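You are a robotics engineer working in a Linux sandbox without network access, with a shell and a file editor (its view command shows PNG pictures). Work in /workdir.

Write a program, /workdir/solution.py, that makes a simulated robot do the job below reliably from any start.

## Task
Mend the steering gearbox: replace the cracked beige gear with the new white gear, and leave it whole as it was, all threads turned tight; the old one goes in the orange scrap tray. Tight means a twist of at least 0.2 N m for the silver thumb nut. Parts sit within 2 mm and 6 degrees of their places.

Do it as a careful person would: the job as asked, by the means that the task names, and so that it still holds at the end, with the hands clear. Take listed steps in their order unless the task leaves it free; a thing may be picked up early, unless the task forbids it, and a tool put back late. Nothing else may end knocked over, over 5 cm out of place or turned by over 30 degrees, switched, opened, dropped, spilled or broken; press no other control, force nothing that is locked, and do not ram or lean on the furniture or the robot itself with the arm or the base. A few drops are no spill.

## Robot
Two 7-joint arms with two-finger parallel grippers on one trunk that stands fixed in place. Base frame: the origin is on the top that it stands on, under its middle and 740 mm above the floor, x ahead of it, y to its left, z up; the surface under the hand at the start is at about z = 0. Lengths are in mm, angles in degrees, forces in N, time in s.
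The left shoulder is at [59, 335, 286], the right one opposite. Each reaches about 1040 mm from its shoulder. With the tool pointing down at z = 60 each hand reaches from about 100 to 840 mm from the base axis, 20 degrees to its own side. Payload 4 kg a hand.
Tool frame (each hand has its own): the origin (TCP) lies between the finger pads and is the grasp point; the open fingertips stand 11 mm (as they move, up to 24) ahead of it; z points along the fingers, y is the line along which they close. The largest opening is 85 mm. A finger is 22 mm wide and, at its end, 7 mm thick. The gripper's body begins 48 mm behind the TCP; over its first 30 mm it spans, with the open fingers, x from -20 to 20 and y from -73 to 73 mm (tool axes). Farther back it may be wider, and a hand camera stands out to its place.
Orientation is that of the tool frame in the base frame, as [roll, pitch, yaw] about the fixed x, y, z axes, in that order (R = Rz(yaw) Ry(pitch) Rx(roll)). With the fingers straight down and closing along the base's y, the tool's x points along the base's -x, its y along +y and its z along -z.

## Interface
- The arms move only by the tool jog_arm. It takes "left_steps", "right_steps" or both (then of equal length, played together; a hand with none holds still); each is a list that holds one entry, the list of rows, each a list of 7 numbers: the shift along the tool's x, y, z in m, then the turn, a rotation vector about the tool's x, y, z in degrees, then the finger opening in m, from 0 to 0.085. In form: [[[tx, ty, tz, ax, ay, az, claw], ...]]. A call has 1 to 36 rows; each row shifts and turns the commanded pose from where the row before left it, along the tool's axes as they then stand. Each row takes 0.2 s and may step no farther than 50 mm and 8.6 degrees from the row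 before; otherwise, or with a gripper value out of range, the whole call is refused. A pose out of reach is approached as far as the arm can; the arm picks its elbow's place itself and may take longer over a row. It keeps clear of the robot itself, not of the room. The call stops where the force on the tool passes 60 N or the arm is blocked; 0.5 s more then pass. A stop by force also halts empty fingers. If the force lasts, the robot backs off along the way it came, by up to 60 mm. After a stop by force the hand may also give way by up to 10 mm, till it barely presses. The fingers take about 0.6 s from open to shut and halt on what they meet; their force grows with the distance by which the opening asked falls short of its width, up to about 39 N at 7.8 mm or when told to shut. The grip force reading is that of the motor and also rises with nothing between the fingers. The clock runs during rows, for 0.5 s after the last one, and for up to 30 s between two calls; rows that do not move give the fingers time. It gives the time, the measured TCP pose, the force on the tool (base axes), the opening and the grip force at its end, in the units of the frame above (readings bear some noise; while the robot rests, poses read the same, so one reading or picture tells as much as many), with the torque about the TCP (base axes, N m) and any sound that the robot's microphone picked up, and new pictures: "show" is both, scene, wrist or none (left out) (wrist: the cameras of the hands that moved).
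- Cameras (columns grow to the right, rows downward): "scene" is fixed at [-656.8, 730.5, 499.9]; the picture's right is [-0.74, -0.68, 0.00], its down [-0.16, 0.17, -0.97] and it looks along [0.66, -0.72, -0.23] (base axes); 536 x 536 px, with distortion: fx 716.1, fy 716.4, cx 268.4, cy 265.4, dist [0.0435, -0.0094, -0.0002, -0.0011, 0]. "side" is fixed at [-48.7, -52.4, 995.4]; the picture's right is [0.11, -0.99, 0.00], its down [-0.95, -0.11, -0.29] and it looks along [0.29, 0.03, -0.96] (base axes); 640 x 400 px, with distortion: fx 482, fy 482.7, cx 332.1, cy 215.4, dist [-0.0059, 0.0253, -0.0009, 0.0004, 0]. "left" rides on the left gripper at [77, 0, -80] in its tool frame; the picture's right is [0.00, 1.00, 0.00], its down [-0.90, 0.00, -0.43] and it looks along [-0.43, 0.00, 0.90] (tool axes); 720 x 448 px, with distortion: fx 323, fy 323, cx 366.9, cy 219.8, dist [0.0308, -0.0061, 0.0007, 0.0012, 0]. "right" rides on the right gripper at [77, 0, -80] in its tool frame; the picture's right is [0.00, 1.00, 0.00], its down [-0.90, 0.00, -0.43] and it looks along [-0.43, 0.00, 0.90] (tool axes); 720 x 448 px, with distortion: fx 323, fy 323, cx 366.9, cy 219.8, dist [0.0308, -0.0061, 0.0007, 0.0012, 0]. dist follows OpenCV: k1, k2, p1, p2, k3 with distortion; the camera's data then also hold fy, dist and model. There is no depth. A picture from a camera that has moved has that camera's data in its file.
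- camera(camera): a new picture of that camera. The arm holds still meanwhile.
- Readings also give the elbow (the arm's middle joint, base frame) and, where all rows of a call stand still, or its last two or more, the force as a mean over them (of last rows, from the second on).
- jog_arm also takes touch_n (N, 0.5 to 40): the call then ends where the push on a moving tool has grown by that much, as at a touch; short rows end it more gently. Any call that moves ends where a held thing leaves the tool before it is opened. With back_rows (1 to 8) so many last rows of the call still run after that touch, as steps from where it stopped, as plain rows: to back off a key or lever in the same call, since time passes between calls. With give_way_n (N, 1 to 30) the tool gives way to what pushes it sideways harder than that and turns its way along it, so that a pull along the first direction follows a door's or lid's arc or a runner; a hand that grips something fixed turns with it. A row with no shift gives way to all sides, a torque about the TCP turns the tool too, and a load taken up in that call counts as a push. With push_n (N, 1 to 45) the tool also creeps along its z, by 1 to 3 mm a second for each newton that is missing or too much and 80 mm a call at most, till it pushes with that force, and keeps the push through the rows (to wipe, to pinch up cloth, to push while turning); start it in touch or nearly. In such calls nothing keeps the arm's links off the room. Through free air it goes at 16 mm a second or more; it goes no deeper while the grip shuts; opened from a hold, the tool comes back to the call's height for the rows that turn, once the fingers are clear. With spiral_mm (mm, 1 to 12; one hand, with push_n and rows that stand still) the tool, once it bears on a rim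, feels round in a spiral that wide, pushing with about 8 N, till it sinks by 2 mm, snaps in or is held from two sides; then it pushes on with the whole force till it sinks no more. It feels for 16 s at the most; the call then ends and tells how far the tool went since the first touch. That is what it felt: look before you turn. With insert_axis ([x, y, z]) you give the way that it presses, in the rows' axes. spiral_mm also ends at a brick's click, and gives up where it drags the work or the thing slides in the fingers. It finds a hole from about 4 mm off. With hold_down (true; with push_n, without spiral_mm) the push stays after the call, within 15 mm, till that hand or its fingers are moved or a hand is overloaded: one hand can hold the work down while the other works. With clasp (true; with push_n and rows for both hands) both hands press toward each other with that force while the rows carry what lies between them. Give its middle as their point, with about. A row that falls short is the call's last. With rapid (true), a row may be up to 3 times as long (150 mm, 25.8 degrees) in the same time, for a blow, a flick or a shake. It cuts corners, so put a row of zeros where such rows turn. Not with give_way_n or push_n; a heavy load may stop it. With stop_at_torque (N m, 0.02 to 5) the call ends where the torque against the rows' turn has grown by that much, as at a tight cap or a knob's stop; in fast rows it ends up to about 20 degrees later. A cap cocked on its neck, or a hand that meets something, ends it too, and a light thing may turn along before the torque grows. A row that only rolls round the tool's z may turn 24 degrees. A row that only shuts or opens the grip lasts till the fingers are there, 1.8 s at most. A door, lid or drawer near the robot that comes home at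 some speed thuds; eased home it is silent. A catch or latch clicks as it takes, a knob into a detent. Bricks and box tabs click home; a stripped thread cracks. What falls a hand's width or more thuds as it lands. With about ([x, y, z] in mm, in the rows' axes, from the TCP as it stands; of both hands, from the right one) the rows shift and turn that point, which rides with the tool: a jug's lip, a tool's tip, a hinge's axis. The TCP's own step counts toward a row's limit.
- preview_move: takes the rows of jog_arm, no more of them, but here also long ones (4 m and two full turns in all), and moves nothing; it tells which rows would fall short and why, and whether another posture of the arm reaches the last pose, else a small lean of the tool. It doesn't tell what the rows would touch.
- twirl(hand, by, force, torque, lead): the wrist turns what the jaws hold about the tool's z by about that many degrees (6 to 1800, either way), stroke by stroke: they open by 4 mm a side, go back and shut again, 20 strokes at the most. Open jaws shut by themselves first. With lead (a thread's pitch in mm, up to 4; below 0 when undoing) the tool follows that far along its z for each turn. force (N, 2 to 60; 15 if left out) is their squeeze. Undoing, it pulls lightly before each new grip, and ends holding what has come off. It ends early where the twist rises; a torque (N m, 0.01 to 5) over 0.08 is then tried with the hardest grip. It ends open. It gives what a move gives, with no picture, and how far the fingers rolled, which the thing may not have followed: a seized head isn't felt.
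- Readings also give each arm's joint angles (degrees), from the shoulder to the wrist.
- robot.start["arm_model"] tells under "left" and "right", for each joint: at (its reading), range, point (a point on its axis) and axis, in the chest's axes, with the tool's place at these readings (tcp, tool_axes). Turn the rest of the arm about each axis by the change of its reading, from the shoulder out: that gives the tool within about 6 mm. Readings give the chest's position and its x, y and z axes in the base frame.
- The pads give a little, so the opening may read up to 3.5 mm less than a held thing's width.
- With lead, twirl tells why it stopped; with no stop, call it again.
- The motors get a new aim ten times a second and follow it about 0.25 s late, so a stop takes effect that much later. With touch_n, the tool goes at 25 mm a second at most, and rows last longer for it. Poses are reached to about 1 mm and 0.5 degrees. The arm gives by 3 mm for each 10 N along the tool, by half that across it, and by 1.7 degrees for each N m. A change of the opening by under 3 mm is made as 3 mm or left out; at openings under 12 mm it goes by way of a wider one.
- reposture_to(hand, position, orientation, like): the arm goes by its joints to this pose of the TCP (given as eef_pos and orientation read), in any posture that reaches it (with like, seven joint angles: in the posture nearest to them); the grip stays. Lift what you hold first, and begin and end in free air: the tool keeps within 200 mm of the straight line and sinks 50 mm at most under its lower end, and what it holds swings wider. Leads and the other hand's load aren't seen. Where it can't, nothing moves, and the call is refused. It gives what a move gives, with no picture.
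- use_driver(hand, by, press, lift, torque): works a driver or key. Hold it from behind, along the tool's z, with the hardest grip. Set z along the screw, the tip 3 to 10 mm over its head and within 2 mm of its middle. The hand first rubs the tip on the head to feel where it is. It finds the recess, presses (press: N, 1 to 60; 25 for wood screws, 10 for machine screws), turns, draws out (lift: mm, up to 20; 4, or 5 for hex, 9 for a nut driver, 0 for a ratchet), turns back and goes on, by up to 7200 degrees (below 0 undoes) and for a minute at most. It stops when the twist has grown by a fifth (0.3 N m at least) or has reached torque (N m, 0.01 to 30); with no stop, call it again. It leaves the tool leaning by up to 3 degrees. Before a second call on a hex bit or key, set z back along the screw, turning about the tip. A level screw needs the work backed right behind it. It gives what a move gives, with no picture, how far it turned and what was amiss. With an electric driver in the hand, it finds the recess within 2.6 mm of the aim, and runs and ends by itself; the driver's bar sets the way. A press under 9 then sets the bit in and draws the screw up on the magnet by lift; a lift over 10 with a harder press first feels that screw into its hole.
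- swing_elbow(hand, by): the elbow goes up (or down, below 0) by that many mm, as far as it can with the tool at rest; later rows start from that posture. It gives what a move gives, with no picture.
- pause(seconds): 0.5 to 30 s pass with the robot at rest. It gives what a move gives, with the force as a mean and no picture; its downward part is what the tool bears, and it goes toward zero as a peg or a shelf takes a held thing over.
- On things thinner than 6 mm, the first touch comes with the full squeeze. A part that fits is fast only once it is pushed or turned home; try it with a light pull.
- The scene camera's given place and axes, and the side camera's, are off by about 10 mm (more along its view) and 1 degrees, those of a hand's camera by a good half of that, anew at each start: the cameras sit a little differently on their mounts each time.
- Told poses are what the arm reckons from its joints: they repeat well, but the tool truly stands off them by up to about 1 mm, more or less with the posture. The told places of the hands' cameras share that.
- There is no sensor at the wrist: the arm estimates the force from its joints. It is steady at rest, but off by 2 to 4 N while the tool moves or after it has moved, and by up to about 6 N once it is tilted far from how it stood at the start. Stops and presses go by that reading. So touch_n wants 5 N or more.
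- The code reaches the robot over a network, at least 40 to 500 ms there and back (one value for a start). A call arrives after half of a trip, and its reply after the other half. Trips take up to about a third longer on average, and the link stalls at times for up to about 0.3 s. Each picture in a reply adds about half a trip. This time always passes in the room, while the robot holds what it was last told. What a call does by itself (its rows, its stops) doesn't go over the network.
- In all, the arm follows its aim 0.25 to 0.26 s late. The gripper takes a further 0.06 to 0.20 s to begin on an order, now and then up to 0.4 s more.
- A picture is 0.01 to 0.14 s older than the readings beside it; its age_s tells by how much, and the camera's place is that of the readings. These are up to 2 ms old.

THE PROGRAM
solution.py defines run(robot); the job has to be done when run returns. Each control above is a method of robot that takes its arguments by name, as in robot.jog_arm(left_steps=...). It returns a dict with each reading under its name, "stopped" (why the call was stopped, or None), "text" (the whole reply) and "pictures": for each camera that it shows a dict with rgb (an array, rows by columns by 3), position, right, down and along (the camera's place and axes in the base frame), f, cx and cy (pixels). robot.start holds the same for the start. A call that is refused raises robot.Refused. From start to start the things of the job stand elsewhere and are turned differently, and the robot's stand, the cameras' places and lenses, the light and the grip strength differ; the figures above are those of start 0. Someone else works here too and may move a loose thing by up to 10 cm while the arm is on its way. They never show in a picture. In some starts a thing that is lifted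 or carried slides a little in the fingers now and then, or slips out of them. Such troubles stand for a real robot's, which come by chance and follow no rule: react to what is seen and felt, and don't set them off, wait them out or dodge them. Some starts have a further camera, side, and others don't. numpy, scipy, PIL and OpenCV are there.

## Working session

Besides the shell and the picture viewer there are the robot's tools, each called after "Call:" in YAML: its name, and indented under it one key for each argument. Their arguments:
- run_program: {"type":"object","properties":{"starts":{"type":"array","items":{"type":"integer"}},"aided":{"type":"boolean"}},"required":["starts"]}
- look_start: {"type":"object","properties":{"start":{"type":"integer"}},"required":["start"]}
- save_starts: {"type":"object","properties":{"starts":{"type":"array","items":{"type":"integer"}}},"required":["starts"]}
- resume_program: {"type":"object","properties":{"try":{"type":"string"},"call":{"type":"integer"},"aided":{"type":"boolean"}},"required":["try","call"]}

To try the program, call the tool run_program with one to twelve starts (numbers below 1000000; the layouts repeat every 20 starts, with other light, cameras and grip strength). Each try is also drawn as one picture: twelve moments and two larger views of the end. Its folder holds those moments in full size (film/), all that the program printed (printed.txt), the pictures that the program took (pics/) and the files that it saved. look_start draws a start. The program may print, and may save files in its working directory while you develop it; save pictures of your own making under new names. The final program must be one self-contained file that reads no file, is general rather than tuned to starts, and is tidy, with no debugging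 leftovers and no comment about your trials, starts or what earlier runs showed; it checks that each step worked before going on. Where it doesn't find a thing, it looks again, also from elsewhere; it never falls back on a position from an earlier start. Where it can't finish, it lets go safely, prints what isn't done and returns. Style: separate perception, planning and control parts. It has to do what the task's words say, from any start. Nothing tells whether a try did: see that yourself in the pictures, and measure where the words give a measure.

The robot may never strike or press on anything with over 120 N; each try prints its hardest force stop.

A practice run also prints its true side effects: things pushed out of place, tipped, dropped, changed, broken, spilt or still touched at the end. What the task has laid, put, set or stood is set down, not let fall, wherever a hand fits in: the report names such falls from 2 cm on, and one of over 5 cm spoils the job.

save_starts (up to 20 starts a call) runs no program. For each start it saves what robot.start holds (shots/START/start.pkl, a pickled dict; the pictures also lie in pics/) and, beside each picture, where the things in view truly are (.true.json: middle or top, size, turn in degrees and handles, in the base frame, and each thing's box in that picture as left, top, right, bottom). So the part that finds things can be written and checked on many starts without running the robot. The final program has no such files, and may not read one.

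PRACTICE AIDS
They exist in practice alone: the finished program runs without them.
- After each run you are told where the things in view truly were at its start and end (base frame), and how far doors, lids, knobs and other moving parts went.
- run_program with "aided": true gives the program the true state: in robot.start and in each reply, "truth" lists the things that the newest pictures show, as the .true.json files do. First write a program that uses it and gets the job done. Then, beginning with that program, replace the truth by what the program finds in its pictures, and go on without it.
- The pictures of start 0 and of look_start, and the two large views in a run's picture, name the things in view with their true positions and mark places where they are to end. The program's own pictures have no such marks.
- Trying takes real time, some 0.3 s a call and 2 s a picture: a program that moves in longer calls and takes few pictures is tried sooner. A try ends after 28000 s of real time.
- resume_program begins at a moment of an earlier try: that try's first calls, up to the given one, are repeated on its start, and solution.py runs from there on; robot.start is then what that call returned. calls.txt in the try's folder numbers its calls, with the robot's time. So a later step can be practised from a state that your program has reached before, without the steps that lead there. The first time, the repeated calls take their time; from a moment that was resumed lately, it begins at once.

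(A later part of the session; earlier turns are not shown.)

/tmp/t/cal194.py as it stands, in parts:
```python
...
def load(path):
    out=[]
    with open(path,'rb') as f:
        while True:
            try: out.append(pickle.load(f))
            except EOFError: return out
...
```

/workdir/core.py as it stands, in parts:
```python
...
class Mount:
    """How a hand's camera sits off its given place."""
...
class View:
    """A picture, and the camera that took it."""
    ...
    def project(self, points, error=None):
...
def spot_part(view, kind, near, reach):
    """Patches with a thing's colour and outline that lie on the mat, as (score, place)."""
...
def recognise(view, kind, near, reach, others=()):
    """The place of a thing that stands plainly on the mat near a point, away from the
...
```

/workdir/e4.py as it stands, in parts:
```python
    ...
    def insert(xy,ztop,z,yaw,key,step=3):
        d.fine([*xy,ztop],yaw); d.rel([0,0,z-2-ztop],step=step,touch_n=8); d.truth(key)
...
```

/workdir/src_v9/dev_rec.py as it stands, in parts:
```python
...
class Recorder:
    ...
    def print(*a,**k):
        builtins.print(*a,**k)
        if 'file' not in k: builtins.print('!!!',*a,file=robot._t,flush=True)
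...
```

View /workdir/runs/034_start194/film.png

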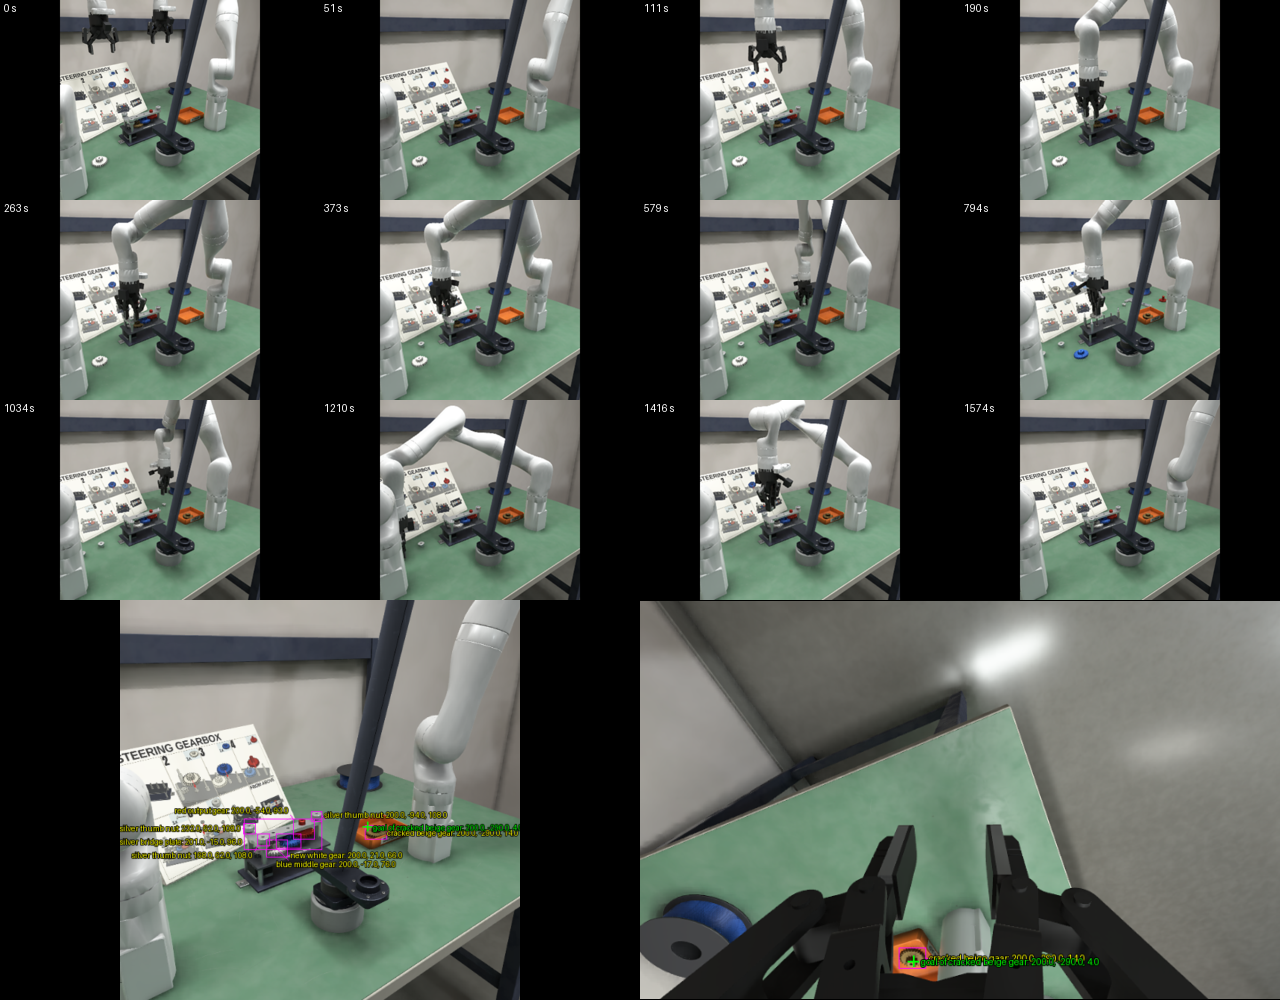

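Call:
run_program:
  starts: [214,216,217,218,219,229,235,243,253,222,226,231]
  aided: false

```text
start 214: the program ran to its end; ended at 1268 s after 626 calls; force stops 0; side effects: none; picture: runs/035_start214/film.png
truly, at the start (base frame, mm): new white gear middle [128.0, 220.0, 10.0], turned 129.0 degrees; blue middle gear middle [200.0, -17.0, 76.0], turned -90.0 degrees; red output gear middle [200.0, -54.0, 93.0], turned -90.0 degrees; silver bridge plate middle [200.0, -15.0, 96.0], turned -90.0 degrees; silver thumb nut middle [168.0, 62.0, 108.0], turned -90.0 degrees; silver thumb nut middle [232.0, 62.0, 108.0], turned -90.0 degrees; silver thumb nut middle [200.0, -94.0, 108.0], turned -90.0 degrees; cracked beige gear middle [200.0, 21.0, 66.0], turned -90.0 degrees; scrap top [200.0, -290.0, 4.0], turned -90.0 degrees; gearbox leaflet middle [441.0, 62.0, 133.0], turned -73.0 degrees; motor pinion middle [200.0, 58.0, 61.0], turned to 0.0 degrees (shut 0.0, open 360.0); blue filament spool middle [540.0, -530.0, 28.0], turned 180.0 degrees; orange scrap tray middle [200.0, -290.0, 15.0], turned -90.0 degrees
truly, at the end (base frame, mm): new white gear middle [200.0, 20.0, 66.0], turned -116.0 degrees; blue middle gear middle [200.0, -17.0, 76.0], turned -81.0 degrees; red output gear middle [200.0, -54.0, 93.0], turned 171.0 degrees; silver bridge plate middle [200.0, -14.0, 96.0], turned -90.0 degrees; silver thumb nut middle [168.0, 62.0, 108.0], turned 90.0 degrees; silver thumb nut middle [232.0, 62.0, 108.0], turned 85.0 degrees; silver thumb nut middle [200.0, -94.0, 108.0], turned 86.0 degrees; cracked beige gear middle [199.0, -292.0, 14.0], turned -53.0 degrees; scrap top [200.0, -290.0, 4.0], turned -90.0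 degrees
truly, parts that move: motor pinion turns from 0 (shut) to 360 (open) degrees: 0 at the start, 0 to 0 on the way, 0 at the end
Trying to take off the red gear: the right hand stopped in row 6 (right hand): the held thing left the tool; the commanded pose is now the measured one
Trying to take off the red gear: the red gear has fallen onto its seat
Trying to screw the first nut tight: the first nut has slid in the fingers
The gearbox is mended.

start 216: the program ran to its end; ended at 1762 s after 727 calls; force stops 3, the hardest at 78 N; side effects: none; picture: runs/035_start216/film.png
truly, at the start (base frame, mm): new white gear middle [94.0, 158.0, 10.0], turned 11.0 degrees; blue middle gear middle [200.0, -17.0, 76.0], turned -90.0 degrees; red output gear middle [200.0, -54.0, 93.0], turned -90.0 degrees; silver bridge plate middle [200.0, -15.0, 96.0], turned -90.0 degrees; silver thumb nut middle [168.0, 62.0, 108.0], turned -90.0 degrees; silver thumb nut middle [232.0, 62.0, 108.0], turned -90.0 degrees; silver thumb nut middle [200.0, -94.0, 108.0], turned -90.0 degrees; cracked beige gear middle [200.0, 21.0, 66.0], turned -90.0 degrees; scrap top [200.0, -290.0, 4.0], turned -90.0 degrees; gearbox leaflet middle [498.0, 124.0, 133.0], turned -84.0 degrees; blue filament spool middle [540.0, -530.0, 28.0], turned 180.0 degrees; orange scrap tray middle [200.0, -290.0, 15.0], turned -90.0 degrees
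truly, at the end (base frame, mm): new white gear middle [200.0, 21.0, 66.0], turned 67.0 degrees; blue middle gear middle [200.0, -17.0, 76.0], turned -5.0 degrees; red output gear middle [200.0, -54.0, 93.0], turned -43.0 degrees; silver bridge plate middle [200.0, -16.0, 96.0], turned -90.0 degrees; silver thumb nut middle [168.0, 62.0, 108.0], turned 114.0 degrees; silver thumb nut middle [232.0, 62.0, 108.0], turned 118.0 degrees; silver thumb nut middle [200.0, -94.0, 108.0], turned 142.0 degrees; cracked beige gear middle [196.0, -290.0, 14.0], turned -54.0 degrees; scrap top [200.0, -290.0, 4.0], turned -90.0 degrees
truly, parts that move: motor pinion turns from 0 (shut) to 360 (open) degrees: 0 at the start, 0 to 22.7 on the way, 22.7 at the end
Trying to take off the third nut: the right hand stopped in row 8 (right hand): the held thing left the tool; the commanded pose is now the measured one
Trying to take off the bridge: the right hand stopped in row 12 (right hand): the held thing left the tool; the commanded pose is now the measured one
Trying to put the cracked gear in the tray: the left hand stopped in row 5 (left hand): the held thing left the tool; the commanded pose is now the measured one
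Backing off: the left hand stopped in row 3 (left hand): the force on the tool passed its limit at 78 N (the readings are from after the stop); the commanded pose is now the measured one
Backing off: the left hand stopped in row 3 (left hand): the force on the tool passed its limit at 75 N (the readings are from after the stop); the commanded pose is now the measured one
Backing off: the left hand stopped in row 3 (left hand): the force on the tool passed its limit at 74 N (the readings are from after the stop); the commanded pose is now the measured one
Trying to put the cracked gear in the tray: the left hand stopped in row 7 (left hand): the held thing left the tool; the commanded pose is now the measured one
Trying to put the cracked gear in the tray: the cracked gear has fallen onto its seat
The gearbox is mended.

start 217: the program ran to its end; ended at 1429 s after 725 calls; force stops 0; side effects: none; picture: runs/035_start217/film.png
truly, at the start (base frame, mm): new white gear middle [247.0, 185.0, 10.0], turned 88.0 degrees; blue middle gear middle [200.0, -17.0, 76.0], turned -90.0 degrees; red output gear middle [200.0, -54.0, 93.0], turned -90.0 degrees; silver bridge plate middle [200.0, -15.0, 96.0], turned -90.0 degrees; silver thumb nut middle [168.0, 62.0, 108.0], turned -90.0 degrees; silver thumb nut middle [232.0, 62.0, 108.0], turned -90.0 degrees; silver thumb nut middle [200.0, -94.0, 108.0], turned -90.0 degrees; cracked beige gear middle [200.0, 21.0, 66.0], turned -90.0 degrees; scrap top [200.0, -290.0, 4.0], turned -90.0 degrees; gearbox leaflet middle [471.0, -108.0, 133.0], turned -77.0 degrees; motor pinion middle [200.0, 58.0, 61.0], turned to 0.0 degrees (shut 0.0, open 360.0); blue filament spool middle [540.0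, -530.0, 28.0], turned 180.0 degrees; orange scrap tray middle [200.0, -290.0, 15.0], turned -90.0 degrees
truly, at the end (base frame, mm): new white gear middle [200.0, 20.0, 66.0], turned 160.0 degrees; blue middle gear middle [200.0, -17.0, 76.0], turned 163.0 degrees; red output gear middle [200.0, -54.0, 93.0], turned -3.0 degrees; silver bridge plate middle [200.0, -15.0, 96.0], turned -90.0 degrees; silver thumb nut middle [168.0, 62.0, 108.0], turned 22.0 degrees; silver thumb nut middle [232.0, 62.0, 108.0], turned 106.0 degrees; silver thumb nut middle [200.0, -94.0, 108.0], turned 117.0 degrees; cracked beige gear middle [198.0, -290.0, 14.0], turned -52.0 degrees; scrap top [200.0, -290.0, 4.0], turned -90.0 degrees
truly, parts that move: motor pinion turns from 0 (shut) to 360 (open) degrees: 0 at the start, 0 to 0 on the way, 0 at the end
Trying to fit the blue gear: the fingers shut to 0.0 mm, not 25.7
Trying to fit the bridge: the right hand stopped in row 1 (right hand): the held thing left the tool; the commanded pose is now the measured one
Trying to fit the bridge: the bridge stops 3 mm short of its seat
Trying to fit the bridge: the right hand stopped in row 17 (right hand): the held thing left the tool; the commanded pose is now the measured one
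The gearbox is mended.

start 218: the program ran to its end; ended at 1545 s after 690 calls; force stops 0; side effects: none; picture: runs/035_start218/film.png
truly, at the start (base frame, mm): new white gear middle [264.0, -80.0, 10.0], turned 173.0 degrees; blue middle gear middle [300.0, -317.0, 76.0], turned -90.0 degrees; red output gear middle [300.0, -354.0, 93.0], turned -90.0 degrees; silver bridge plate middle [300.0, -315.0, 96.0], turned -90.0 degrees; silver thumb nut middle [268.0, -238.0, 108.0], turned -90.0 degrees; silver thumb nut middle [332.0, -238.0, 108.0], turned -90.0 degrees; silver thumb nut middle [300.0, -394.0, 108.0], turned -90.0 degrees; cracked beige gear middle [300.0, -279.0, 66.0], turned -90.0 degrees; scrap top [300.0, -590.0, 4.0], turned -90.0 degrees; orange scrap tray middle [300.0, -590.0, 15.0], turned -90.0 degrees; gearbox leaflet middle [580.0, -326.0, 133.0], turned -107.0 degrees; motor pinion middle [300.0, -242.0, 61.0], turned to 0.0 degrees (shut 0.0, open 360.0)
truly, at the end (base frame, mm): new white gear middle [300.0, -279.0, 66.0], turned -131.0 degrees; blue middle gear middle [300.0, -317.0, 76.0], turned -101.0 degrees; red output gear middle [300.0, -354.0, 93.0], turned -85.0 degrees; silver bridge plate middle [300.0, -315.0, 96.0], turned -90.0 degrees; silver thumb nut middle [268.0, -238.0, 108.0], turned 91.0 degrees; silver thumb nut middle [332.0, -238.0, 108.0], turned 84.0 degrees; silver thumb nut middle [300.0, -394.0, 108.0], turned 134.0 degrees; cracked beige gear middle [300.0, -590.0, 14.0], turned 38.0 degrees; scrap top [300.0, -590.0, 4.0], turned -90.0 degrees
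truly, parts that move: motor pinion turns from 0 (shut) to 360 (open) degrees: 0 at the start, 0 to 0 on the way, 0 at the end
The gearbox is mended.

start 219: the program ran to its end; ended at 1293 s after 599 calls; force stops 0; side effects: none; picture: runs/035_start219/film.png
truly, at the start (base frame, mm): new white gear middle [301.0, 5.0, 10.0], turned -12.0 degrees; blue middle gear middle [200.0, -17.0, 76.0], turned -90.0 degrees; red output gear middle [200.0, -54.0, 93.0], turned -90.0 degrees; silver bridge plate middle [200.0, -15.0, 96.0], turned -90.0 degrees; silver thumb nut middle [168.0, 62.0, 108.0], turned -90.0 degrees; silver thumb nut middle [232.0, 62.0, 108.0], turned -90.0 degrees; silver thumb nut middle [200.0, -94.0, 108.0], turned -90.0 degrees; cracked beige gear middle [200.0, 21.0, 66.0], turned -90.0 degrees; scrap top [200.0, -290.0, 4.0], turned -90.0 degrees; gearbox leaflet middle [460.0, -1.0, 133.0], turned -87.0 degrees; orange scrap tray middle [200.0, -290.0, 15.0], turned -90.0 degrees; blue filament spool middle [540.0, -530.0, 28.0], turned 180.0 degrees; motor pinion middle [200.0, 58.0, 61.0], turned to 0.0 degrees (shut 0.0, open 360.0)
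truly, at the end (base frame, mm): new white gear middle [200.0, 20.0, 66.0], turned 34.0 degrees; blue middle gear middle [200.0, -17.0, 76.0], turned -4.0 degrees; red output gear middle [200.0, -54.0, 93.0], turned -71.0 degrees; silver bridge plate middle [201.0, -15.0, 96.0], turned -90.0 degrees; silver thumb nut middle [168.0, 62.0, 108.0], turned 91.0 degrees; silver thumb nut middle [232.0, 62.0, 108.0], turned 128.0 degrees; silver thumb nut middle [200.0, -94.0, 108.0], turned 127.0 degrees; cracked beige gear middle [198.0, -290.0, 14.0], turned -52.0 degrees; scrap top [200.0, -290.0, 4.0], turned -90.0 degrees
truly, parts that move: motor pinion turns from 0 (shut) to 360 (open) degrees: 0 at the start, 0 to 0 on the way, 0 at the end
Trying to fit the new gear: the fingers shut to 0.0 mm, not 25.7
The gearbox is mended.

start 229: the program ran to its end; ended at 1309 s after 625 calls; force stops 0; side effects: none; picture: runs/035_start229/film.png
truly, at the start (base frame, mm): new white gear middle [93.0, 14.0, 10.0], turned 3.0 degrees; blue middle gear middle [200.0, -17.0, 76.0], turned -90.0 degrees; red output gear middle [200.0, -54.0, 93.0], turned -90.0 degrees; silver bridge plate middle [200.0, -15.0, 96.0], turned -90.0 degrees; silver thumb nut middle [168.0, 62.0, 108.0], turned -90.0 degrees; silver thumb nut middle [232.0, 62.0, 108.0], turned -90.0 degrees; silver thumb nut middle [200.0, -94.0, 108.0], turned -90.0 degrees; cracked beige gear middle [200.0, 21.0, 66.0], turned -90.0 degrees; scrap top [200.0, -290.0, 4.0], turned -90.0 degrees; gearbox leaflet middle [458.0, 86.0, 133.0], turned -72.0 degrees; blue filament spool middle [540.0, -530.0, 28.0], turned 180.0 degrees; motor pinion middle [200.0, 58.0, 61.0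], turned to 0.0 degrees (shut 0.0, open 360.0)
truly, at the end (base frame, mm): new white gear middle [200.0, 21.0, 66.0], turned 20.0 degrees; blue middle gear middle [200.0, -17.0, 76.0], turned -95.0 degrees; red output gear middle [200.0, -54.0, 93.0], turned -74.0 degrees; silver bridge plate middle [200.0, -15.0, 96.0], turned -90.0 degrees; silver thumb nut middle [168.0, 62.0, 108.0], turned 90.0 degrees; silver thumb nut middle [232.0, 62.0, 108.0], turned 105.0 degrees; silver thumb nut middle [200.0, -94.0, 108.0], turned 127.0 degrees; cracked beige gear middle [198.0, -289.0, 14.0], turned -52.0 degrees; scrap top [200.0, -290.0, 4.0], turned -90.0 degrees
truly, parts that move: motor pinion turns from 0 (shut) to 360 (open) degrees: 0 at the start, 0 to 0 on the way, 0 at the end
The gearbox is mended.

start 235: the program ran to its end; ended at 1266 s after 564 calls; force stops 0; side effects: none; picture: runs/035_start235/film.png
truly, at the start (base frame, mm): new white gear middle [229.0, 273.0, 10.0], turned -126.0 degrees; blue middle gear middle [200.0, -17.0, 76.0], turned -90.0 degrees; red output gear middle [200.0, -54.0, 93.0], turned -90.0 degrees; silver bridge plate middle [200.0, -15.0, 96.0], turned -90.0 degrees; silver thumb nut middle [168.0, 62.0, 108.0], turned -90.0 degrees; silver thumb nut middle [232.0, 62.0, 108.0], turned -90.0 degrees; silver thumb nut middle [200.0, -94.0, 108.0], turned -90.0 degrees; cracked beige gear middle [200.0, 21.0, 66.0], turned -90.0 degrees; scrap top [200.0, -290.0, 4.0], turned -90.0 degrees; gearbox leaflet middle [484.0, 3.0, 133.0], turned -88.0 degrees; motor pinion middle [200.0, 58.0, 61.0], turned to 0.0 degrees (shut 0.0, open 360.0); orange scrap tray middle [200.0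, -290.0, 15.0], turned -90.0 degrees
truly, at the end (base frame, mm): new white gear middle [200.0, 21.0, 66.0], turned -49.0 degrees; blue middle gear middle [200.0, -17.0, 76.0], turned -94.0 degrees; red output gear middle [200.0, -54.0, 93.0], turned -74.0 degrees; silver bridge plate middle [201.0, -15.0, 96.0], turned -90.0 degrees; silver thumb nut middle [168.0, 62.0, 108.0], turned 70.0 degrees; silver thumb nut middle [232.0, 62.0, 108.0], turned 118.0 degrees; silver thumb nut middle [200.0, -94.0, 108.0], turned 130.0 degrees; cracked beige gear middle [199.0, -290.0, 14.0], turned -53.0 degrees; scrap top [200.0, -290.0, 4.0], turned -90.0 degrees
truly, parts that move: motor pinion turns from 0 (shut) to 360 (open) degrees: 0 at the start, 0 to 0 on the way, 0 at the end
The gearbox is mended.

start 243: the program ran to its end; ended at 1396 s after 698 calls; force stops 0; side effects: none; picture: runs/035_start243/film.png
truly, at the start (base frame, mm): new white gear middle [256.0, 215.0, 10.0], turned -92.0 degrees; blue middle gear middle [150.0, 133.0, 76.0], turned -90.0 degrees; red output gear middle [150.0, 96.0, 93.0], turned -90.0 degrees; silver bridge plate middle [150.0, 135.0, 96.0], turned -90.0 degrees; silver thumb nut middle [118.0, 212.0, 108.0], turned -90.0 degrees; silver thumb nut middle [182.0, 212.0, 108.0], turned -90.0 degrees; silver thumb nut middle [150.0, 56.0, 108.0], turned -90.0 degrees; cracked beige gear middle [150.0, 171.0, 66.0], turned -90.0 degrees; scrap top [150.0, -140.0, 4.0], turned -90.0 degrees; gearbox leaflet middle [471.0, 113.0, 133.0], turned -90.0 degrees; motor pinion middle [150.0, 208.0, 61.0], turned to 0.0 degrees (shut 0.0, open 360.0); orange scrap tray middle [150.0, -140.0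, 15.0], turned -90.0 degrees
truly, at the end (base frame, mm): new white gear middle [256.0, 215.0, 10.0], turned -92.0 degrees; blue middle gear middle [199.0, 341.0, 10.0], turned -112.0 degrees; red output gear middle [280.0, 81.0, 17.0], turned -108.0 degrees; silver bridge plate middle [320.0, -260.0, 4.0], turned -135.0 degrees; silver thumb nut middle [260.0, 300.0, 8.0], turned 83.0 degrees; silver thumb nut middle [260.0, -19.0, 8.0], turned 11.0 degrees; silver thumb nut middle [280.0, -100.0, 8.0], turned -2.0 degrees; cracked beige gear middle [280.0, -180.0, 10.0], turned 46.0 degrees; scrap top [150.0, -140.0, 4.0], turned -90.0 degrees
truly, parts that move: motor pinion turns from 0 (shut) to 360 (open) degrees: 0 at the start, 0 to 0 on the way, 0 at the end
Trying to find the tray: the tray is not to be seen
Trying to find the tray: the tray is not to be seen
Trying to take off the blue gear: reposture_to was refused: it found no way there; nothing moved
Trying to put the cracked gear in the tray: the tray is not to be seen
Trying to put the cracked gear in the tray: the tray is not to be seen
Trying to put the cracked gear in the tray: the tray is not to be seen
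Trying to put the cracked gear in the tray: the tray is not to be seen
Trying to put the cracked gear in the tray: the tray is not to be seen
Trying to put the cracked gear in the tray: the tray is not to be seen
Trying to put the cracked gear in the tray: the tray is not to be seen
Trying to put the cracked gear in the tray: the tray is not to be seen
Trying to put the cracked gear in the tray: the tray is not to be seen
Trying to put the cracked gear in the tray: the tray is not to be seen
Not done: put the cracked gear in the tray; fit the new gear; fit the blue gear; fit the red gear; fit the bridge; screw the third nut tight; screw the second nut tight; screw the first nut tight

start 253: the program did not end by itself; ended at 619 s after 182 calls; force stops 0; side effects: none; picture: runs/035_start253/film.png
truly, at the start (base frame, mm): new white gear middle [16.0, 150.0, 10.0], turned -150.0 degrees; blue middle gear middle [150.0, 133.0, 76.0], turned -90.0 degrees; red output gear middle [150.0, 96.0, 93.0], turned -90.0 degrees; silver bridge plate middle [150.0, 135.0, 96.0], turned -90.0 degrees; silver thumb nut middle [118.0, 212.0, 108.0], turned -90.0 degrees; silver thumb nut middle [182.0, 212.0, 108.0], turned -90.0 degrees; silver thumb nut middle [150.0, 56.0, 108.0], turned -90.0 degrees; cracked beige gear middle [150.0, 171.0, 66.0], turned -90.0 degrees; scrap top [150.0, -140.0, 4.0], turned -90.0 degrees; gearbox leaflet middle [469.0, 122.0, 133.0], turned -103.0 degrees; motor pinion middle [150.0, 208.0, 61.0], turned to 0.0 degrees (shut 0.0, open 360.0); orange scrap tray middle [150.0, -140.0, 15.0], turned -90.0 degrees
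truly, at the end (base frame, mm): new white gear middle [16.0, 150.0, 10.0], turned -150.0 degrees; blue middle gear middle [150.0, 133.0, 76.0], turned -90.0 degrees; red output gear middle [150.0, 96.0, 93.0], turned -90.0 degrees; silver bridge plate middle [150.0, 135.0, 96.0], turned -90.0 degrees; silver thumb nut middle [118.0, 212.0, 108.0], turned -90.0 degrees; silver thumb nut middle [182.0, 212.0, 108.0], turned -90.0 degrees; silver thumb nut middle [150.0, 56.0, 108.0], turned -90.0 degrees; cracked beige gear middle [150.0, 171.0, 66.0], turned -90.0 degrees; scrap top [150.0, -140.0, 4.0], turned -90.0 degrees; gearbox leaflet middle [469.0, 122.0, 133.0], turned -103.0 degrees; orange scrap tray middle [150.0, -140.0, 15.0], turned -90.0 degrees; motor pinion middle [150.0, 208.0, 61.0], turned to 0.0 degrees (shut 0.0, open 360.0)
truly, parts that move: motor pinion turns from 0 (shut) to 360 (open) degrees: 0 at the start, 0 to 0 on the way, 0 at the end
Trying to find the tray: the tray is not to be seen
Trying to find the tray: the tray is not to be seen
Trying to find the tray: the tray is not to be seen
Trying to find the tray: the tray is not to be seen

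start 222: the program ran to its end; ended at 1211 s after 609 calls; force stops 0; side effects: none; picture: runs/035_start222/film.png
truly, at the start (base frame, mm): new white gear middle [178.0, 372.0, 10.0], turned 85.0 degrees; blue middle gear middle [300.0, 183.0, 76.0], turned -90.0 degrees; red output gear middle [300.0, 146.0, 93.0], turned -90.0 degrees; silver bridge plate middle [300.0, 185.0, 96.0], turned -90.0 degrees; silver thumb nut middle [268.0, 262.0, 108.0], turned -90.0 degrees; silver thumb nut middle [332.0, 262.0, 108.0], turned -90.0 degrees; silver thumb nut middle [300.0, 106.0, 108.0], turned -90.0 degrees; cracked beige gear middle [300.0, 221.0, 66.0], turned -90.0 degrees; scrap top [287.0, 7.0, 4.0], turned 157.0 degrees; orange scrap tray middle [287.0, 7.0, 15.0], turned 157.0 degrees; gearbox leaflet middle [602.0, 79.0, 133.0], turned -76.0 degrees; motor pinion middle [300.0, 258.0, 61.0], turned to 0.0 degrees (shut 0.0, open 360.0)
truly, at the end (base frame, mm): new white gear middle [300.0, 221.0, 66.0], turned 63.0 degrees; blue middle gear middle [300.0, 183.0, 76.0], turned -114.0 degrees; red output gear middle [300.0, 146.0, 93.0], turned -94.0 degrees; silver bridge plate middle [300.0, 184.0, 96.0], turned -90.0 degrees; silver thumb nut middle [268.0, 262.0, 108.0], turned 91.0 degrees; silver thumb nut middle [332.0, 262.0, 108.0], turned 37.0 degrees; silver thumb nut middle [300.0, 106.0, 108.0], turned 135.0 degrees; cracked beige gear middle [287.0, 7.0, 14.0], turned -112.0 degrees; scrap top [287.0, 7.0, 4.0], turned 157.0 degrees
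truly, parts that move: motor pinion turns from 0 (shut) to 360 (open) degrees: 0 at the start, 0 to 0 on the way, 0 at the end
Trying to fit the new gear: the fingers shut to 0.0 mm, not 25.7
The gearbox is mended.

start 226: the program ran to its end; ended at 1216 s after 584 calls; force stops 0; side effects: none; picture: runs/035_start226/film.png
truly, at the start (base frame, mm): new white gear middle [246.0, 119.0, 10.0], turned 60.0 degrees; blue middle gear middle [150.0, 83.0, 76.0], turned -90.0 degrees; red output gear middle [150.0, 46.0, 93.0], turned -90.0 degrees; silver bridge plate middle [150.0, 85.0, 96.0], turned -90.0 degrees; silver thumb nut middle [118.0, 162.0, 108.0], turned -90.0 degrees; silver thumb nut middle [182.0, 162.0, 108.0], turned -90.0 degrees; silver thumb nut middle [150.0, 6.0, 108.0], turned -90.0 degrees; cracked beige gear middle [150.0, 121.0, 66.0], turned -90.0 degrees; scrap top [150.0, -190.0, 4.0], turned -90.0 degrees; gearbox leaflet middle [461.0, 39.0, 133.0], turned -74.0 degrees; motor pinion middle [150.0, 158.0, 61.0], turned to 0.0 degrees (shut 0.0, open 360.0)
truly, at the end (base frame, mm): new white gear middle [150.0, 120.0, 66.0], turned 132.0 degrees; blue middle gear middle [150.0, 83.0, 76.0], turned -58.0 degrees; red output gear middle [150.0, 46.0, 93.0], turned -103.0 degrees; silver bridge plate middle [150.0, 85.0, 96.0], turned -90.0 degrees; silver thumb nut middle [118.0, 162.0, 108.0], turned 71.0 degrees; silver thumb nut middle [182.0, 162.0, 108.0], turned 143.0 degrees; silver thumb nut middle [150.0, 6.0, 108.0], turned 106.0 degrees; cracked beige gear middle [150.0, -190.0, 14.0], turned 24.0 degrees; scrap top [150.0, -190.0, 4.0], turned -90.0 degrees
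truly, parts that move: motor pinion turns from 0 (shut) to 360 (open) degrees: 0 at the start, 0 to 0 on the way, 0 at the end
The gearbox is mended.

start 231: the program ran to its end; ended at 1345 s after 621 calls; force stops 0; side effects: none; picture: runs/035_start231/film.png
truly, at the start (base frame, mm): new white gear middle [-2.0, 232.0, 10.0], turned -89.0 degrees; blue middle gear middle [150.0, 33.0, 76.0], turned -90.0 degrees; red output gear middle [150.0, -4.0, 93.0], turned -90.0 degrees; silver bridge plate middle [150.0, 35.0, 96.0], turned -90.0 degrees; silver thumb nut middle [118.0, 112.0, 108.0], turned -90.0 degrees; silver thumb nut middle [182.0, 112.0, 108.0], turned -90.0 degrees; silver thumb nut middle [150.0, -44.0, 108.0], turned -90.0 degrees; cracked beige gear middle [150.0, 71.0, 66.0], turned -90.0 degrees; scrap top [116.0, -136.0, 4.0], turned -31.0 degrees; gearbox leaflet middle [420.0, 120.0, 133.0], turned -94.0 degrees; orange scrap tray middle [116.0, -136.0, 15.0], turned -31.0 degrees
truly, at the end (base frame, mm): new white gear middle [150.0, 70.0, 66.0], turned 159.0 degrees; blue middle gear middle [150.0, 33.0, 76.0], turned -43.0 degrees; red output gear middle [150.0, -4.0, 93.0], turned 1.0 degrees; silver bridge plate middle [150.0, 35.0, 96.0], turned -90.0 degrees; silver thumb nut middle [118.0, 112.0, 108.0], turned 105.0 degrees; silver thumb nut middle [182.0, 112.0, 108.0], turned 4.0 degrees; silver thumb nut middle [150.0, -44.0, 108.0], turned 124.0 degrees; cracked beige gear middle [116.0, -136.0, 14.0], turned -113.0 degrees; scrap top [116.0, -136.0, 4.0], turned -31.0 degrees
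truly, parts that move: motor pinion turns from 0 (shut) to 360 (open) degrees: 0 at the start, 0 to 0 on the way, 0 at the end
Trying to fit the bridge: the fingers shut to 0.0 mm, not 28.1
The gearbox is mended.
```

```bash
cd /workdir; cat runs/035_start253/printed.txt | tail -5; tail -22 runs/035_start253/calls.txt | tr '\n' ';'; ls runs/035_start253/pics/*.png | xargs -n1 basename | tr '\n' ' '; echo; ls runs/035_start243/pics/*.png | xargs -n1 basename | tr '\n' ' '; free -g; nproc
```

```text
Trying to find the tray: the tray is not to be seen
Trying to find the tray: the tray is not to be seen
Trying to find the tray: the tray is not to be seen
Trying to find the tray: the tray is not to be seen
161 537.8 s jog_arm;162 538.1 s camera;163 571.0 s jog_arm;164 571.3 s camera;165 575.3 s jog_arm;166 575.6 s camera;167 581.3 s jog_arm;168 581.6 s camera;169 588.0 s jog_arm;170 592.6 s jog_arm;171 592.9 s camera;172 596.6 s jog_arm;173 597.0 s camera;174 599.1 s jog_arm;175 599.4 s camera;176 607.0 s jog_arm;177 611.8 s jog_arm;178 612.0 s camera;179 615.4 s jog_arm;180 615.6 s camera;181 618.6 s jog_arm;182 618.8 s camera;000_left.png 000_right.png 000_scene.png 000_side.png 010_left.png 013_left.png 015_left.png 018_right.png 020_right.png 023_right.png 033_right.png 036_right.png 038_right.png 041_right.png 043_right.png 050_left.png 052_left.png 055_left.png 057_left.png 059_left.png 063_left.png 065_left.png 068_left.png 071_left.png 079_right.png 081_right.png 087_left.png 090_left.png 092_left.png 096_right.png 098_right.png 100_right.png 103_right.png 105_right.png 107_right.png 110_right.png 112_right.png 114_right.png 118_left.png 120_left.png 122_left.png 126_right.png 128_right.png 130_right.png 133_right.png 135_right.png 137_right.png 140_right.png 142_right.png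 144_right.png 148_left.png 150_left.png 152_left.png 155_right.png 158_right.png 160_right.png 162_right.png 164_right.png 167_right.png 170_right.png 172_right.png 174_right.png 177_left.png 180_left.png 182_left.png 185_right.png 187_right.png 189_right.png 192_right.png 194_right.png 196_right.png 199_right.png 201_right.png 203_right.png 206_left.png 208_left.png 210_left.png 214_right.png 216_right.png 218_right.png 
000_left.png 000_right.png 000_scene.png 000_side.png 009_left.png 011_left.png 014_left.png 017_right.png 020_right.png 022_right.png 032_right.png 034_right.png 037_right.png 039_right.png 041_right.png 049_left.png 051_left.png 054_left.png 056_left.png 058_left.png 061_left.png 063_left.png 066_left.png 069_left.png 077_right.png 079_right.png 082_right.png 084_right.png 087_right.png 093_left.png 095_left.png 097_left.png 101_right.png 103_right.png 105_right.png 108_right.png 110_right.png 112_right.png 115_right.png 117_right.png 119_right.png 122_right.png 124_right.png 126_right.png 128_right.png 131_right.png 133_right.png 137_left.png 139_left.png 141_left.png 145_right.png 147_right.png 149_right.png 151_right.png 154_right.png 156_right.png 159_right.png 161_right.png 163_right.png 165_right.png 167_right.png 170_right.png 293_right.png 374_right.png 424_right.png 443_right.png 446_right.png 460_right.png 465_right.png 484_right.png 489_right.png 505_right.png 512_left.png 526_left.png 528_left.png 530_left.png 536_left.png 538_left.png 547_left.png 549_left.png 552_left.png 558_left.png 560_left.png 570_left.png 572_left.png 574_left.png 580_left.png 582_left.png 596_left.png 598_left.png 600_left.png 606_left.png 608_left.png 620_left.png 622_left.png 624_left.png 631_left.png 633_left.png 643_left.png 645_left.png 647_left.png 653_left.png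 655_left.png 663_left.png 665_left.png 667_left.png 674_left.png 676_left.png 690_left.png 692_left.png 694_left.png 700_left.png 702_left.png 714_left.png 716_left.png 719_left.png 725_left.png 727_left.png 738_left.png 740_left.png 742_left.png 748_left.png                total        used        free      shared  buff/cache   available
Mem:               3           0           3           0           0           3
Swap:              0           0           0
2
```

```bash
cd /workdir; cat > /tmp/t/mont.py <<'E'
import sys,glob,cv2,numpy as np,os
d,out,lo,hi=sys.argv[1],sys.argv[2],int(sys.argv[3]),int(sys.argv[4]); mx=int(sys.argv[5]) if len(sys.argv)>5 else 16
fs=[f for f in sorted(glob.glob(d+'/pics/*_right.png')+glob.glob(d+'/pics/*_left.png')) if lo<=int(os.path.basename(f).split('_')[0])<=hi][:mx]
ims=[]
for f in fs:
    im=cv2.resize(cv2.imread(f),(360,224),interpolation=cv2.INTER_AREA); cv2.putText(im,os.path.basename(f)[:5],(5,20),0,0.7,(0,255,255),2); ims.append(im)
while len(ims)%4: ims.append(np.zeros_like(ims[0]))
cv2.imwrite(out,np.vstack([np.hstack(ims[i:i+4]) for i in range(0,len(ims),4)]))
E
python3 /tmp/t/mont.py runs/035_start253 /tmp/t/m253.png 55 140
```

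```text
(no output)
```

View /tmp/t/m253.png

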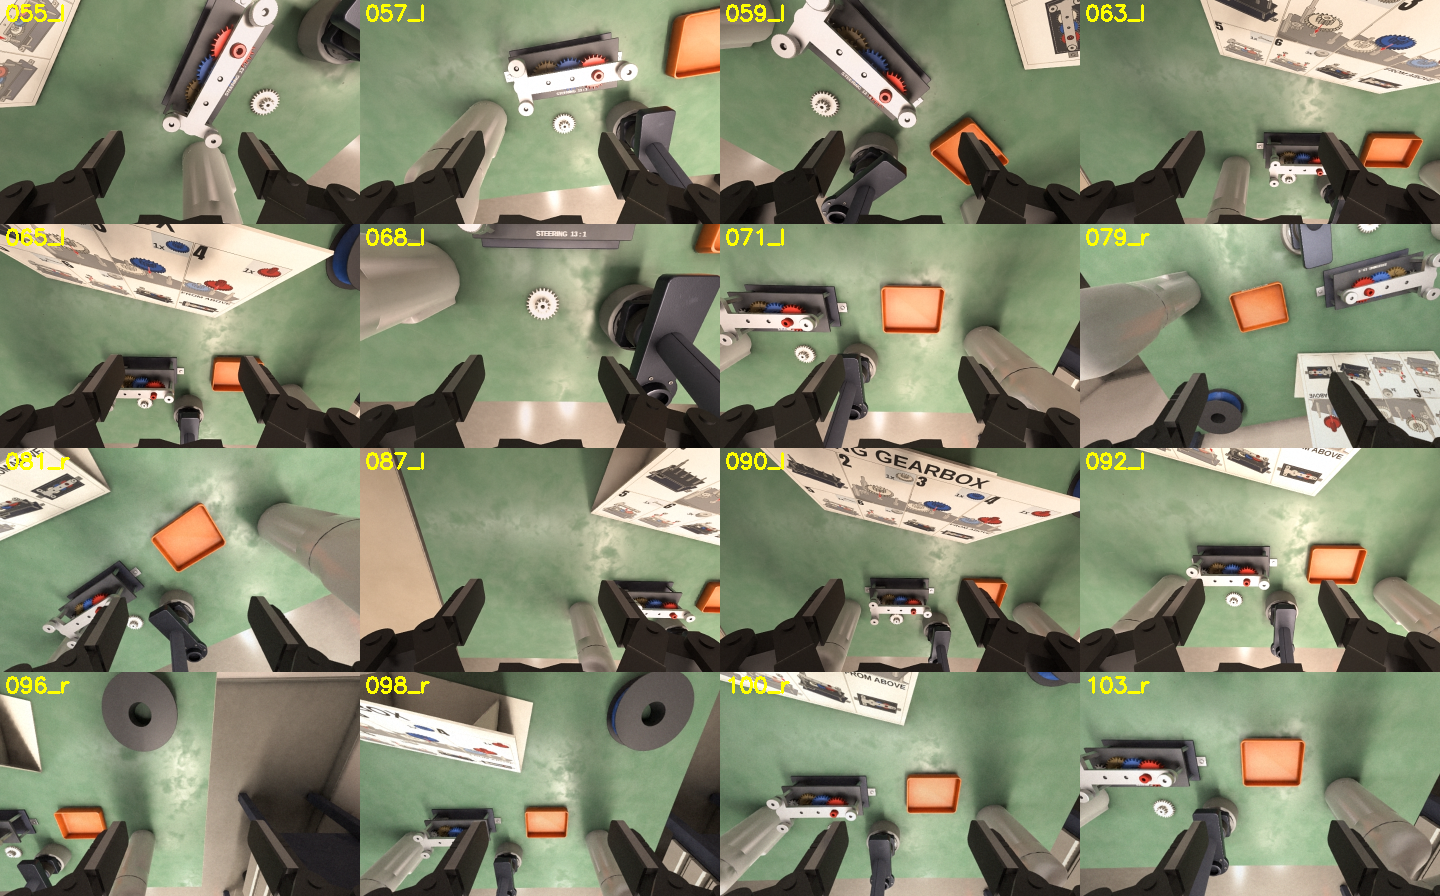

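```bash
cd /workdir; cat > /tmp/t/tray1.py <<'E'
import sys,json,numpy as np,cv2,glob
sys.path.insert(0,'/workdir')
import core as C
np.set_printoptions(precision=2,suppress=True,linewidth=170)
def view(f):
    p=json.load(open(f.replace('.png','.json'))); p['rgb']=cv2.imread(f)[...,::-1].copy(); return C.View(p,C.Mount())
PAL=np.array([(0,120,0),(255,255,255),(150,200,220),(255,0,0),(0,0,255),(0,140,255),(0,0,0)],np.uint8)
if __name__=='__main__':
  rows=[]
  for f in ['035_start253/pics/071_left','035_start253/pics/103_right','035_start243/pics/069_left','035_start243/pics/077_right','035_start243/pics/536_left','035_start243/pics/538_left']:
    v=view('runs/'+f+'.png'); near=np.array([150,-140,0.])
    sp=C.spot_part(v,C.TRAY,near,130)
    px=v.project(near+(0,0,4)).astype(int); col=v.rgb[np.clip(px[1],0,447),np.clip(px[0],0,719)]
    print(f,[(round(float(s),2),p.foot[:2].round()) for s,p in sp[:2]],col,np.median(v.rgb[v.labels==0],0),C.recognise(v,C.TRAY,near,130))
    rows.append(cv2.resize(np.hstack([v.rgb[...,::-1].astype(np.uint8),PAL[v.labels]]),None,fx=.5,fy=.5))
  cv2.imwrite('/tmp/t/tl.png',np.vstack([np.hstack(rows[i:i+2]) for i in (0,2,4)]))
E
python3 /tmp/t/tray1.py; cat runs/035_start216/calls.txt | sed -n 1,3p; grep -n "def tray_solids" -A12 src/p2_planning.py
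```

```text
035_start253/pics/071_left [] [255. 205. 158.] [141. 159. 122.] None
035_start253/pics/103_right [] [255. 191. 144.] [140. 166. 131.] None
035_start243/pics/069_left [] [254. 193. 142.] [129. 153. 112.] None
035_start243/pics/077_right [(0.58, array([ 142., -142.])), (0.38, array([ 115., -145.]))] [255. 188. 122.] [138. 180. 136.] None
035_start243/pics/536_left [(0.4, array([ 155., -112.])), (0.3, array([ 170., -145.]))] [41. 36. 27.] [108. 129.  94.] None
035_start243/pics/538_left [(0.36, array([ 152., -190.]))] [238. 160. 100.] [115. 137. 100.] None
1 1.0 s jog_arm
2 7.9 s reposture_to
3 9.0 s jog_arm
123:def tray_solids(place):
124-    half = np.divide(TRAY_SIZE, 2) - 4
125-    walls = [Prism(place.point(half * side), half * np.abs(side[::-1]), 4, 0, TRAY.height, place.yaw)
126-             for side in ((1, 0), (-1, 0), (0, 1), (0, -1))]
127-    return [Prism(place.foot, half, 4, 0, TRAY_FLOOR, place.yaw), *walls]
128-
129-
130-def fingertip(opening):
131-    """How far the fingertips stand ahead of the TCP."""
132-    return FINGERTIP + 0.5 - 13 * (opening / WIDE_OPEN) ** 2.5
133-
134-
135-def hand_balls(opening):
```

View /tmp/t/tl.png

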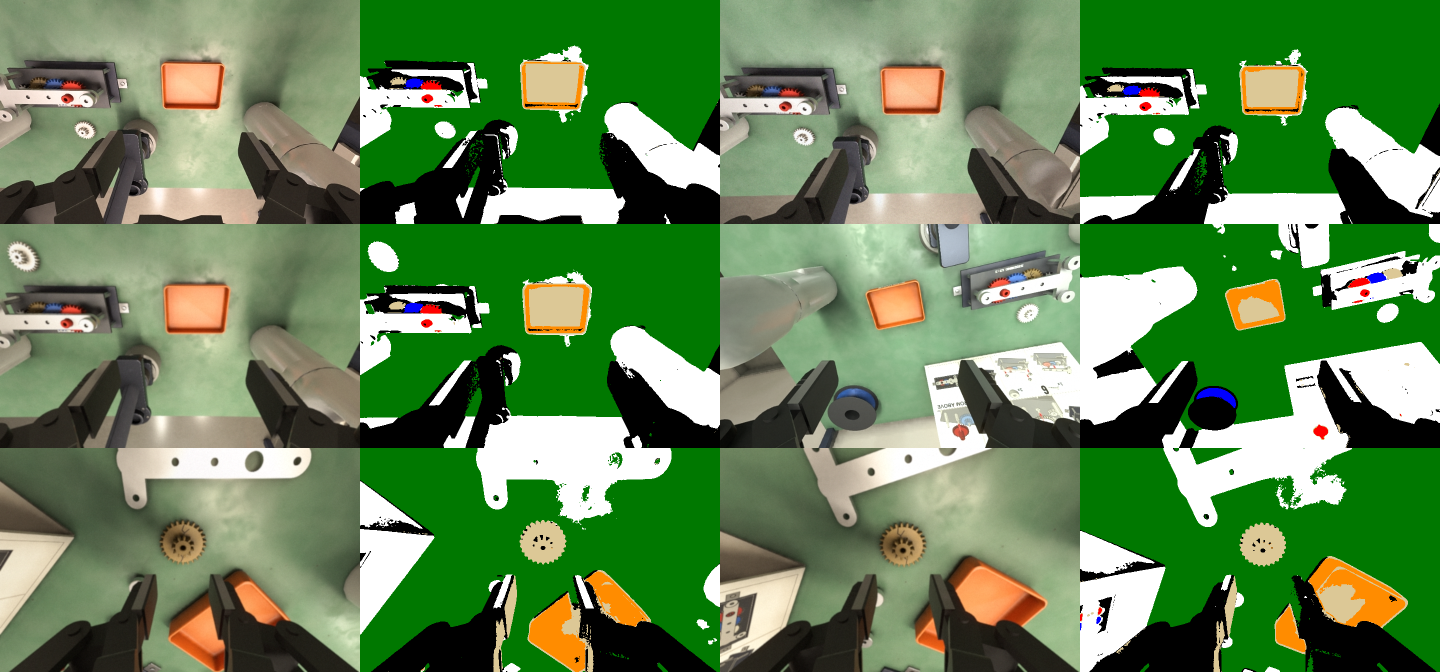

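```bash
cd /workdir; cat > /tmp/t/tray2.py <<'E'
import sys,json,numpy as np,cv2,glob,os,pickle
sys.path.insert(0,'/workdir'); sys.path.insert(0,'/tmp/t')
import core as C
from tray1 import view
from multiprocessing import Pool
cv2.setNumThreads(1)
TR={1:(300,10),5:(300,10),10:(300,10),2:(287,7),3:(150,-140),8:(150,-140),13:(150,-140),4:(300,-590),18:(300,-590),6:(150,-190),11:(116,-136)}
def one(d):
    n=int(d.split('start')[1]); t=np.array([*TR.get(n%20,(200,-290)),4.])
    out=[]
    for f in sorted(glob.glob(d+'/pics/*_left.png')+glob.glob(d+'/pics/*_right.png')):
        p=json.load(open(f.replace('.png','.json'))); q=t-np.array(p['position']); z=q@p['along']
        if z<50 or q[2]<-400: continue
        x,y=q@p['right']/z*323+367,q@p['down']/z*323+220
        if not(200<x<520 and 70<y<235): continue
        v=view(f); L=np.log(cv2.GaussianBlur(v.rgb,(0,0),0.8)+6); m=np.median(L[v.labels==0],0)
        def st(r0,r1,z):
            pts=t+np.array([[(r*np.cos(a),r*np.sin(a),z) for a in np.linspace(0,6.28,60)] for r in np.linspace(r0,r1,5)])
            px=np.rint(v.project(pts)).astype(int).reshape(-1,2); l=v.labels[px[:,1],px[:,0]]; c=L[px[:,1],px[:,0]]-m
            return c,l,v.rgb[px[:,1],px[:,0]]
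        out.append((f,st(15,21,8),st(40,46,0)))
    return out
if __name__=='__main__':
    ds=sorted(glob.glob('runs/03[1245]_start*'))
    with Pool(2) as p: R=[o for r in p.map(one,ds) for o in r]
    pickle.dump(R,open('/tmp/t/tray2.pkl','wb')); print(len(R))
    G=[];F=[]
    for f,(c,l,rgb),(c2,l2,rgb2) in R:
        gear=np.median(c2[:,0])-np.median(c[:,0])>0.12 and (l==2).mean()>0.5
        if gear: G.append((f[5:],*np.percentile(c[l==2,0],(50,95)).round(2),np.median(c2[:,0]).round(2),(l2==2).mean().round(2),np.median(rgb,0)))
        elif (l==2).mean()>0.15 or (l2==2).mean()>0.15:
            cc=np.vstack([c[l==2],c2[l2==2]]); F.append((f[5:],*np.percentile(cc[:,0],(5,50)).round(2),(l==2).mean().round(2),np.median(rgb,0)))
    print('gear',len(G)); [print(*g) for g in sorted(G,key=lambda g:-g[2])[:12]]
    print('floor',len(F)); [print(*g) for g in sorted(F,key=lambda g:g[1])[:22]]
    print(sorted({g[0][:12] for g in F}))
E
timeout 300 python3 /tmp/t/tray2.py
```

```text
237
gear 75
031_start173/pics/474_left.png 0.53 0.75 0.83 0.0 [169. 132. 101.]
031_start146/pics/362_left.png 0.55 0.71 0.75 0.14 [170.  125.5  89.5]
034_start206/pics/379_left.png 0.58 0.69 0.79 0.18 [194. 163. 124.]
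035_start231/pics/435_right.png 0.58 0.65 0.82 0.0 [191.5 168.  122. ]
034_start211/pics/496_right.png 0.55 0.64 0.82 0.0 [193. 137.  82.]
034_start211/pics/449_right.png 0.46 0.63 0.71 0.0 [175. 121.  73.]
035_start231/pics/547_right.png 0.55 0.63 0.84 0.0 [184.5 158.  101. ]
035_start226/pics/352_left.png 0.46 0.61 0.77 0.0 [150. 117.  73.]
032_start223/pics/447_left.png 0.49 0.6 0.81 0.01 [126. 122. 103.]
031_start173/pics/539_right.png 0.44 0.59 0.78 0.0 [177. 148. 106.]
032_start183/pics/523_right.png 0.43 0.59 0.8 0.0 [142. 118.  77.]
035_start231/pics/495_right.png 0.47 0.59 0.7 0.0 [167.  143.   93.5]
floor 71
035_start217/pics/556_right.png -0.57 -0.1 0.43 [159.5 124.   78. ]
035_start253/pics/110_right.png 0.49 0.5 1.0 [255.  204.  154.5]
035_start253/pics/162_right.png 0.49 0.5 1.0 [255. 206. 156.]
035_start243/pics/738_left.png 0.5 0.51 1.0 [255.  184.5 129. ]
035_start243/pics/570_left.png 0.51 0.52 1.0 [255. 180. 124.]
035_start243/pics/620_left.png 0.51 0.54 1.0 [253. 175. 121.]
035_start243/pics/663_left.png 0.51 0.54 1.0 [235. 165. 115.]
035_start243/pics/690_left.png 0.51 0.54 1.0 [243. 170. 118.]
035_start243/pics/714_left.png 0.51 0.54 1.0 [252. 176. 122.]
035_start243/pics/547_left.png 0.52 0.52 1.0 [255. 186. 131.]
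035_start243/pics/596_left.png 0.52 0.54 1.0 [244. 164. 111.]
035_start253/pics/140_right.png 0.52 0.52 1.0 [255. 200. 151.]
035_start243/pics/082_right.png 0.54 0.54 1.0 [255. 186. 125.]
035_start243/pics/128_right.png 0.55 0.55 1.0 [255. 209. 153.]
035_start253/pics/196_right.png 0.55 0.56 1.0 [255. 173. 112.]
035_start253/pics/103_right.png 0.56 0.57 1.0 [254. 190. 143.]
035_start253/pics/133_right.png 0.56 0.58 1.0 [250. 186. 140.]
035_start253/pics/170_right.png 0.56 0.58 1.0 [245.  181.  134.5]
035_start253/pics/192_right.png 0.56 0.58 1.0 [245.  182.  136.5]
035_start253/pics/071_left.png 0.57 0.57 1.0 [255. 198. 151.]
035_start253/pics/081_right.png 0.57 0.58 1.0 [255. 174. 119.]
035_start253/pics/199_right.png 0.57 0.58 1.0 [239.  177.  131.5]
['031_start146', '031_start158', '032_start233', '034_start201', '034_start206', '034_start211', '035_start217', '035_start218', '035_start226', '035_start231', '035_start243', '035_start253']
```

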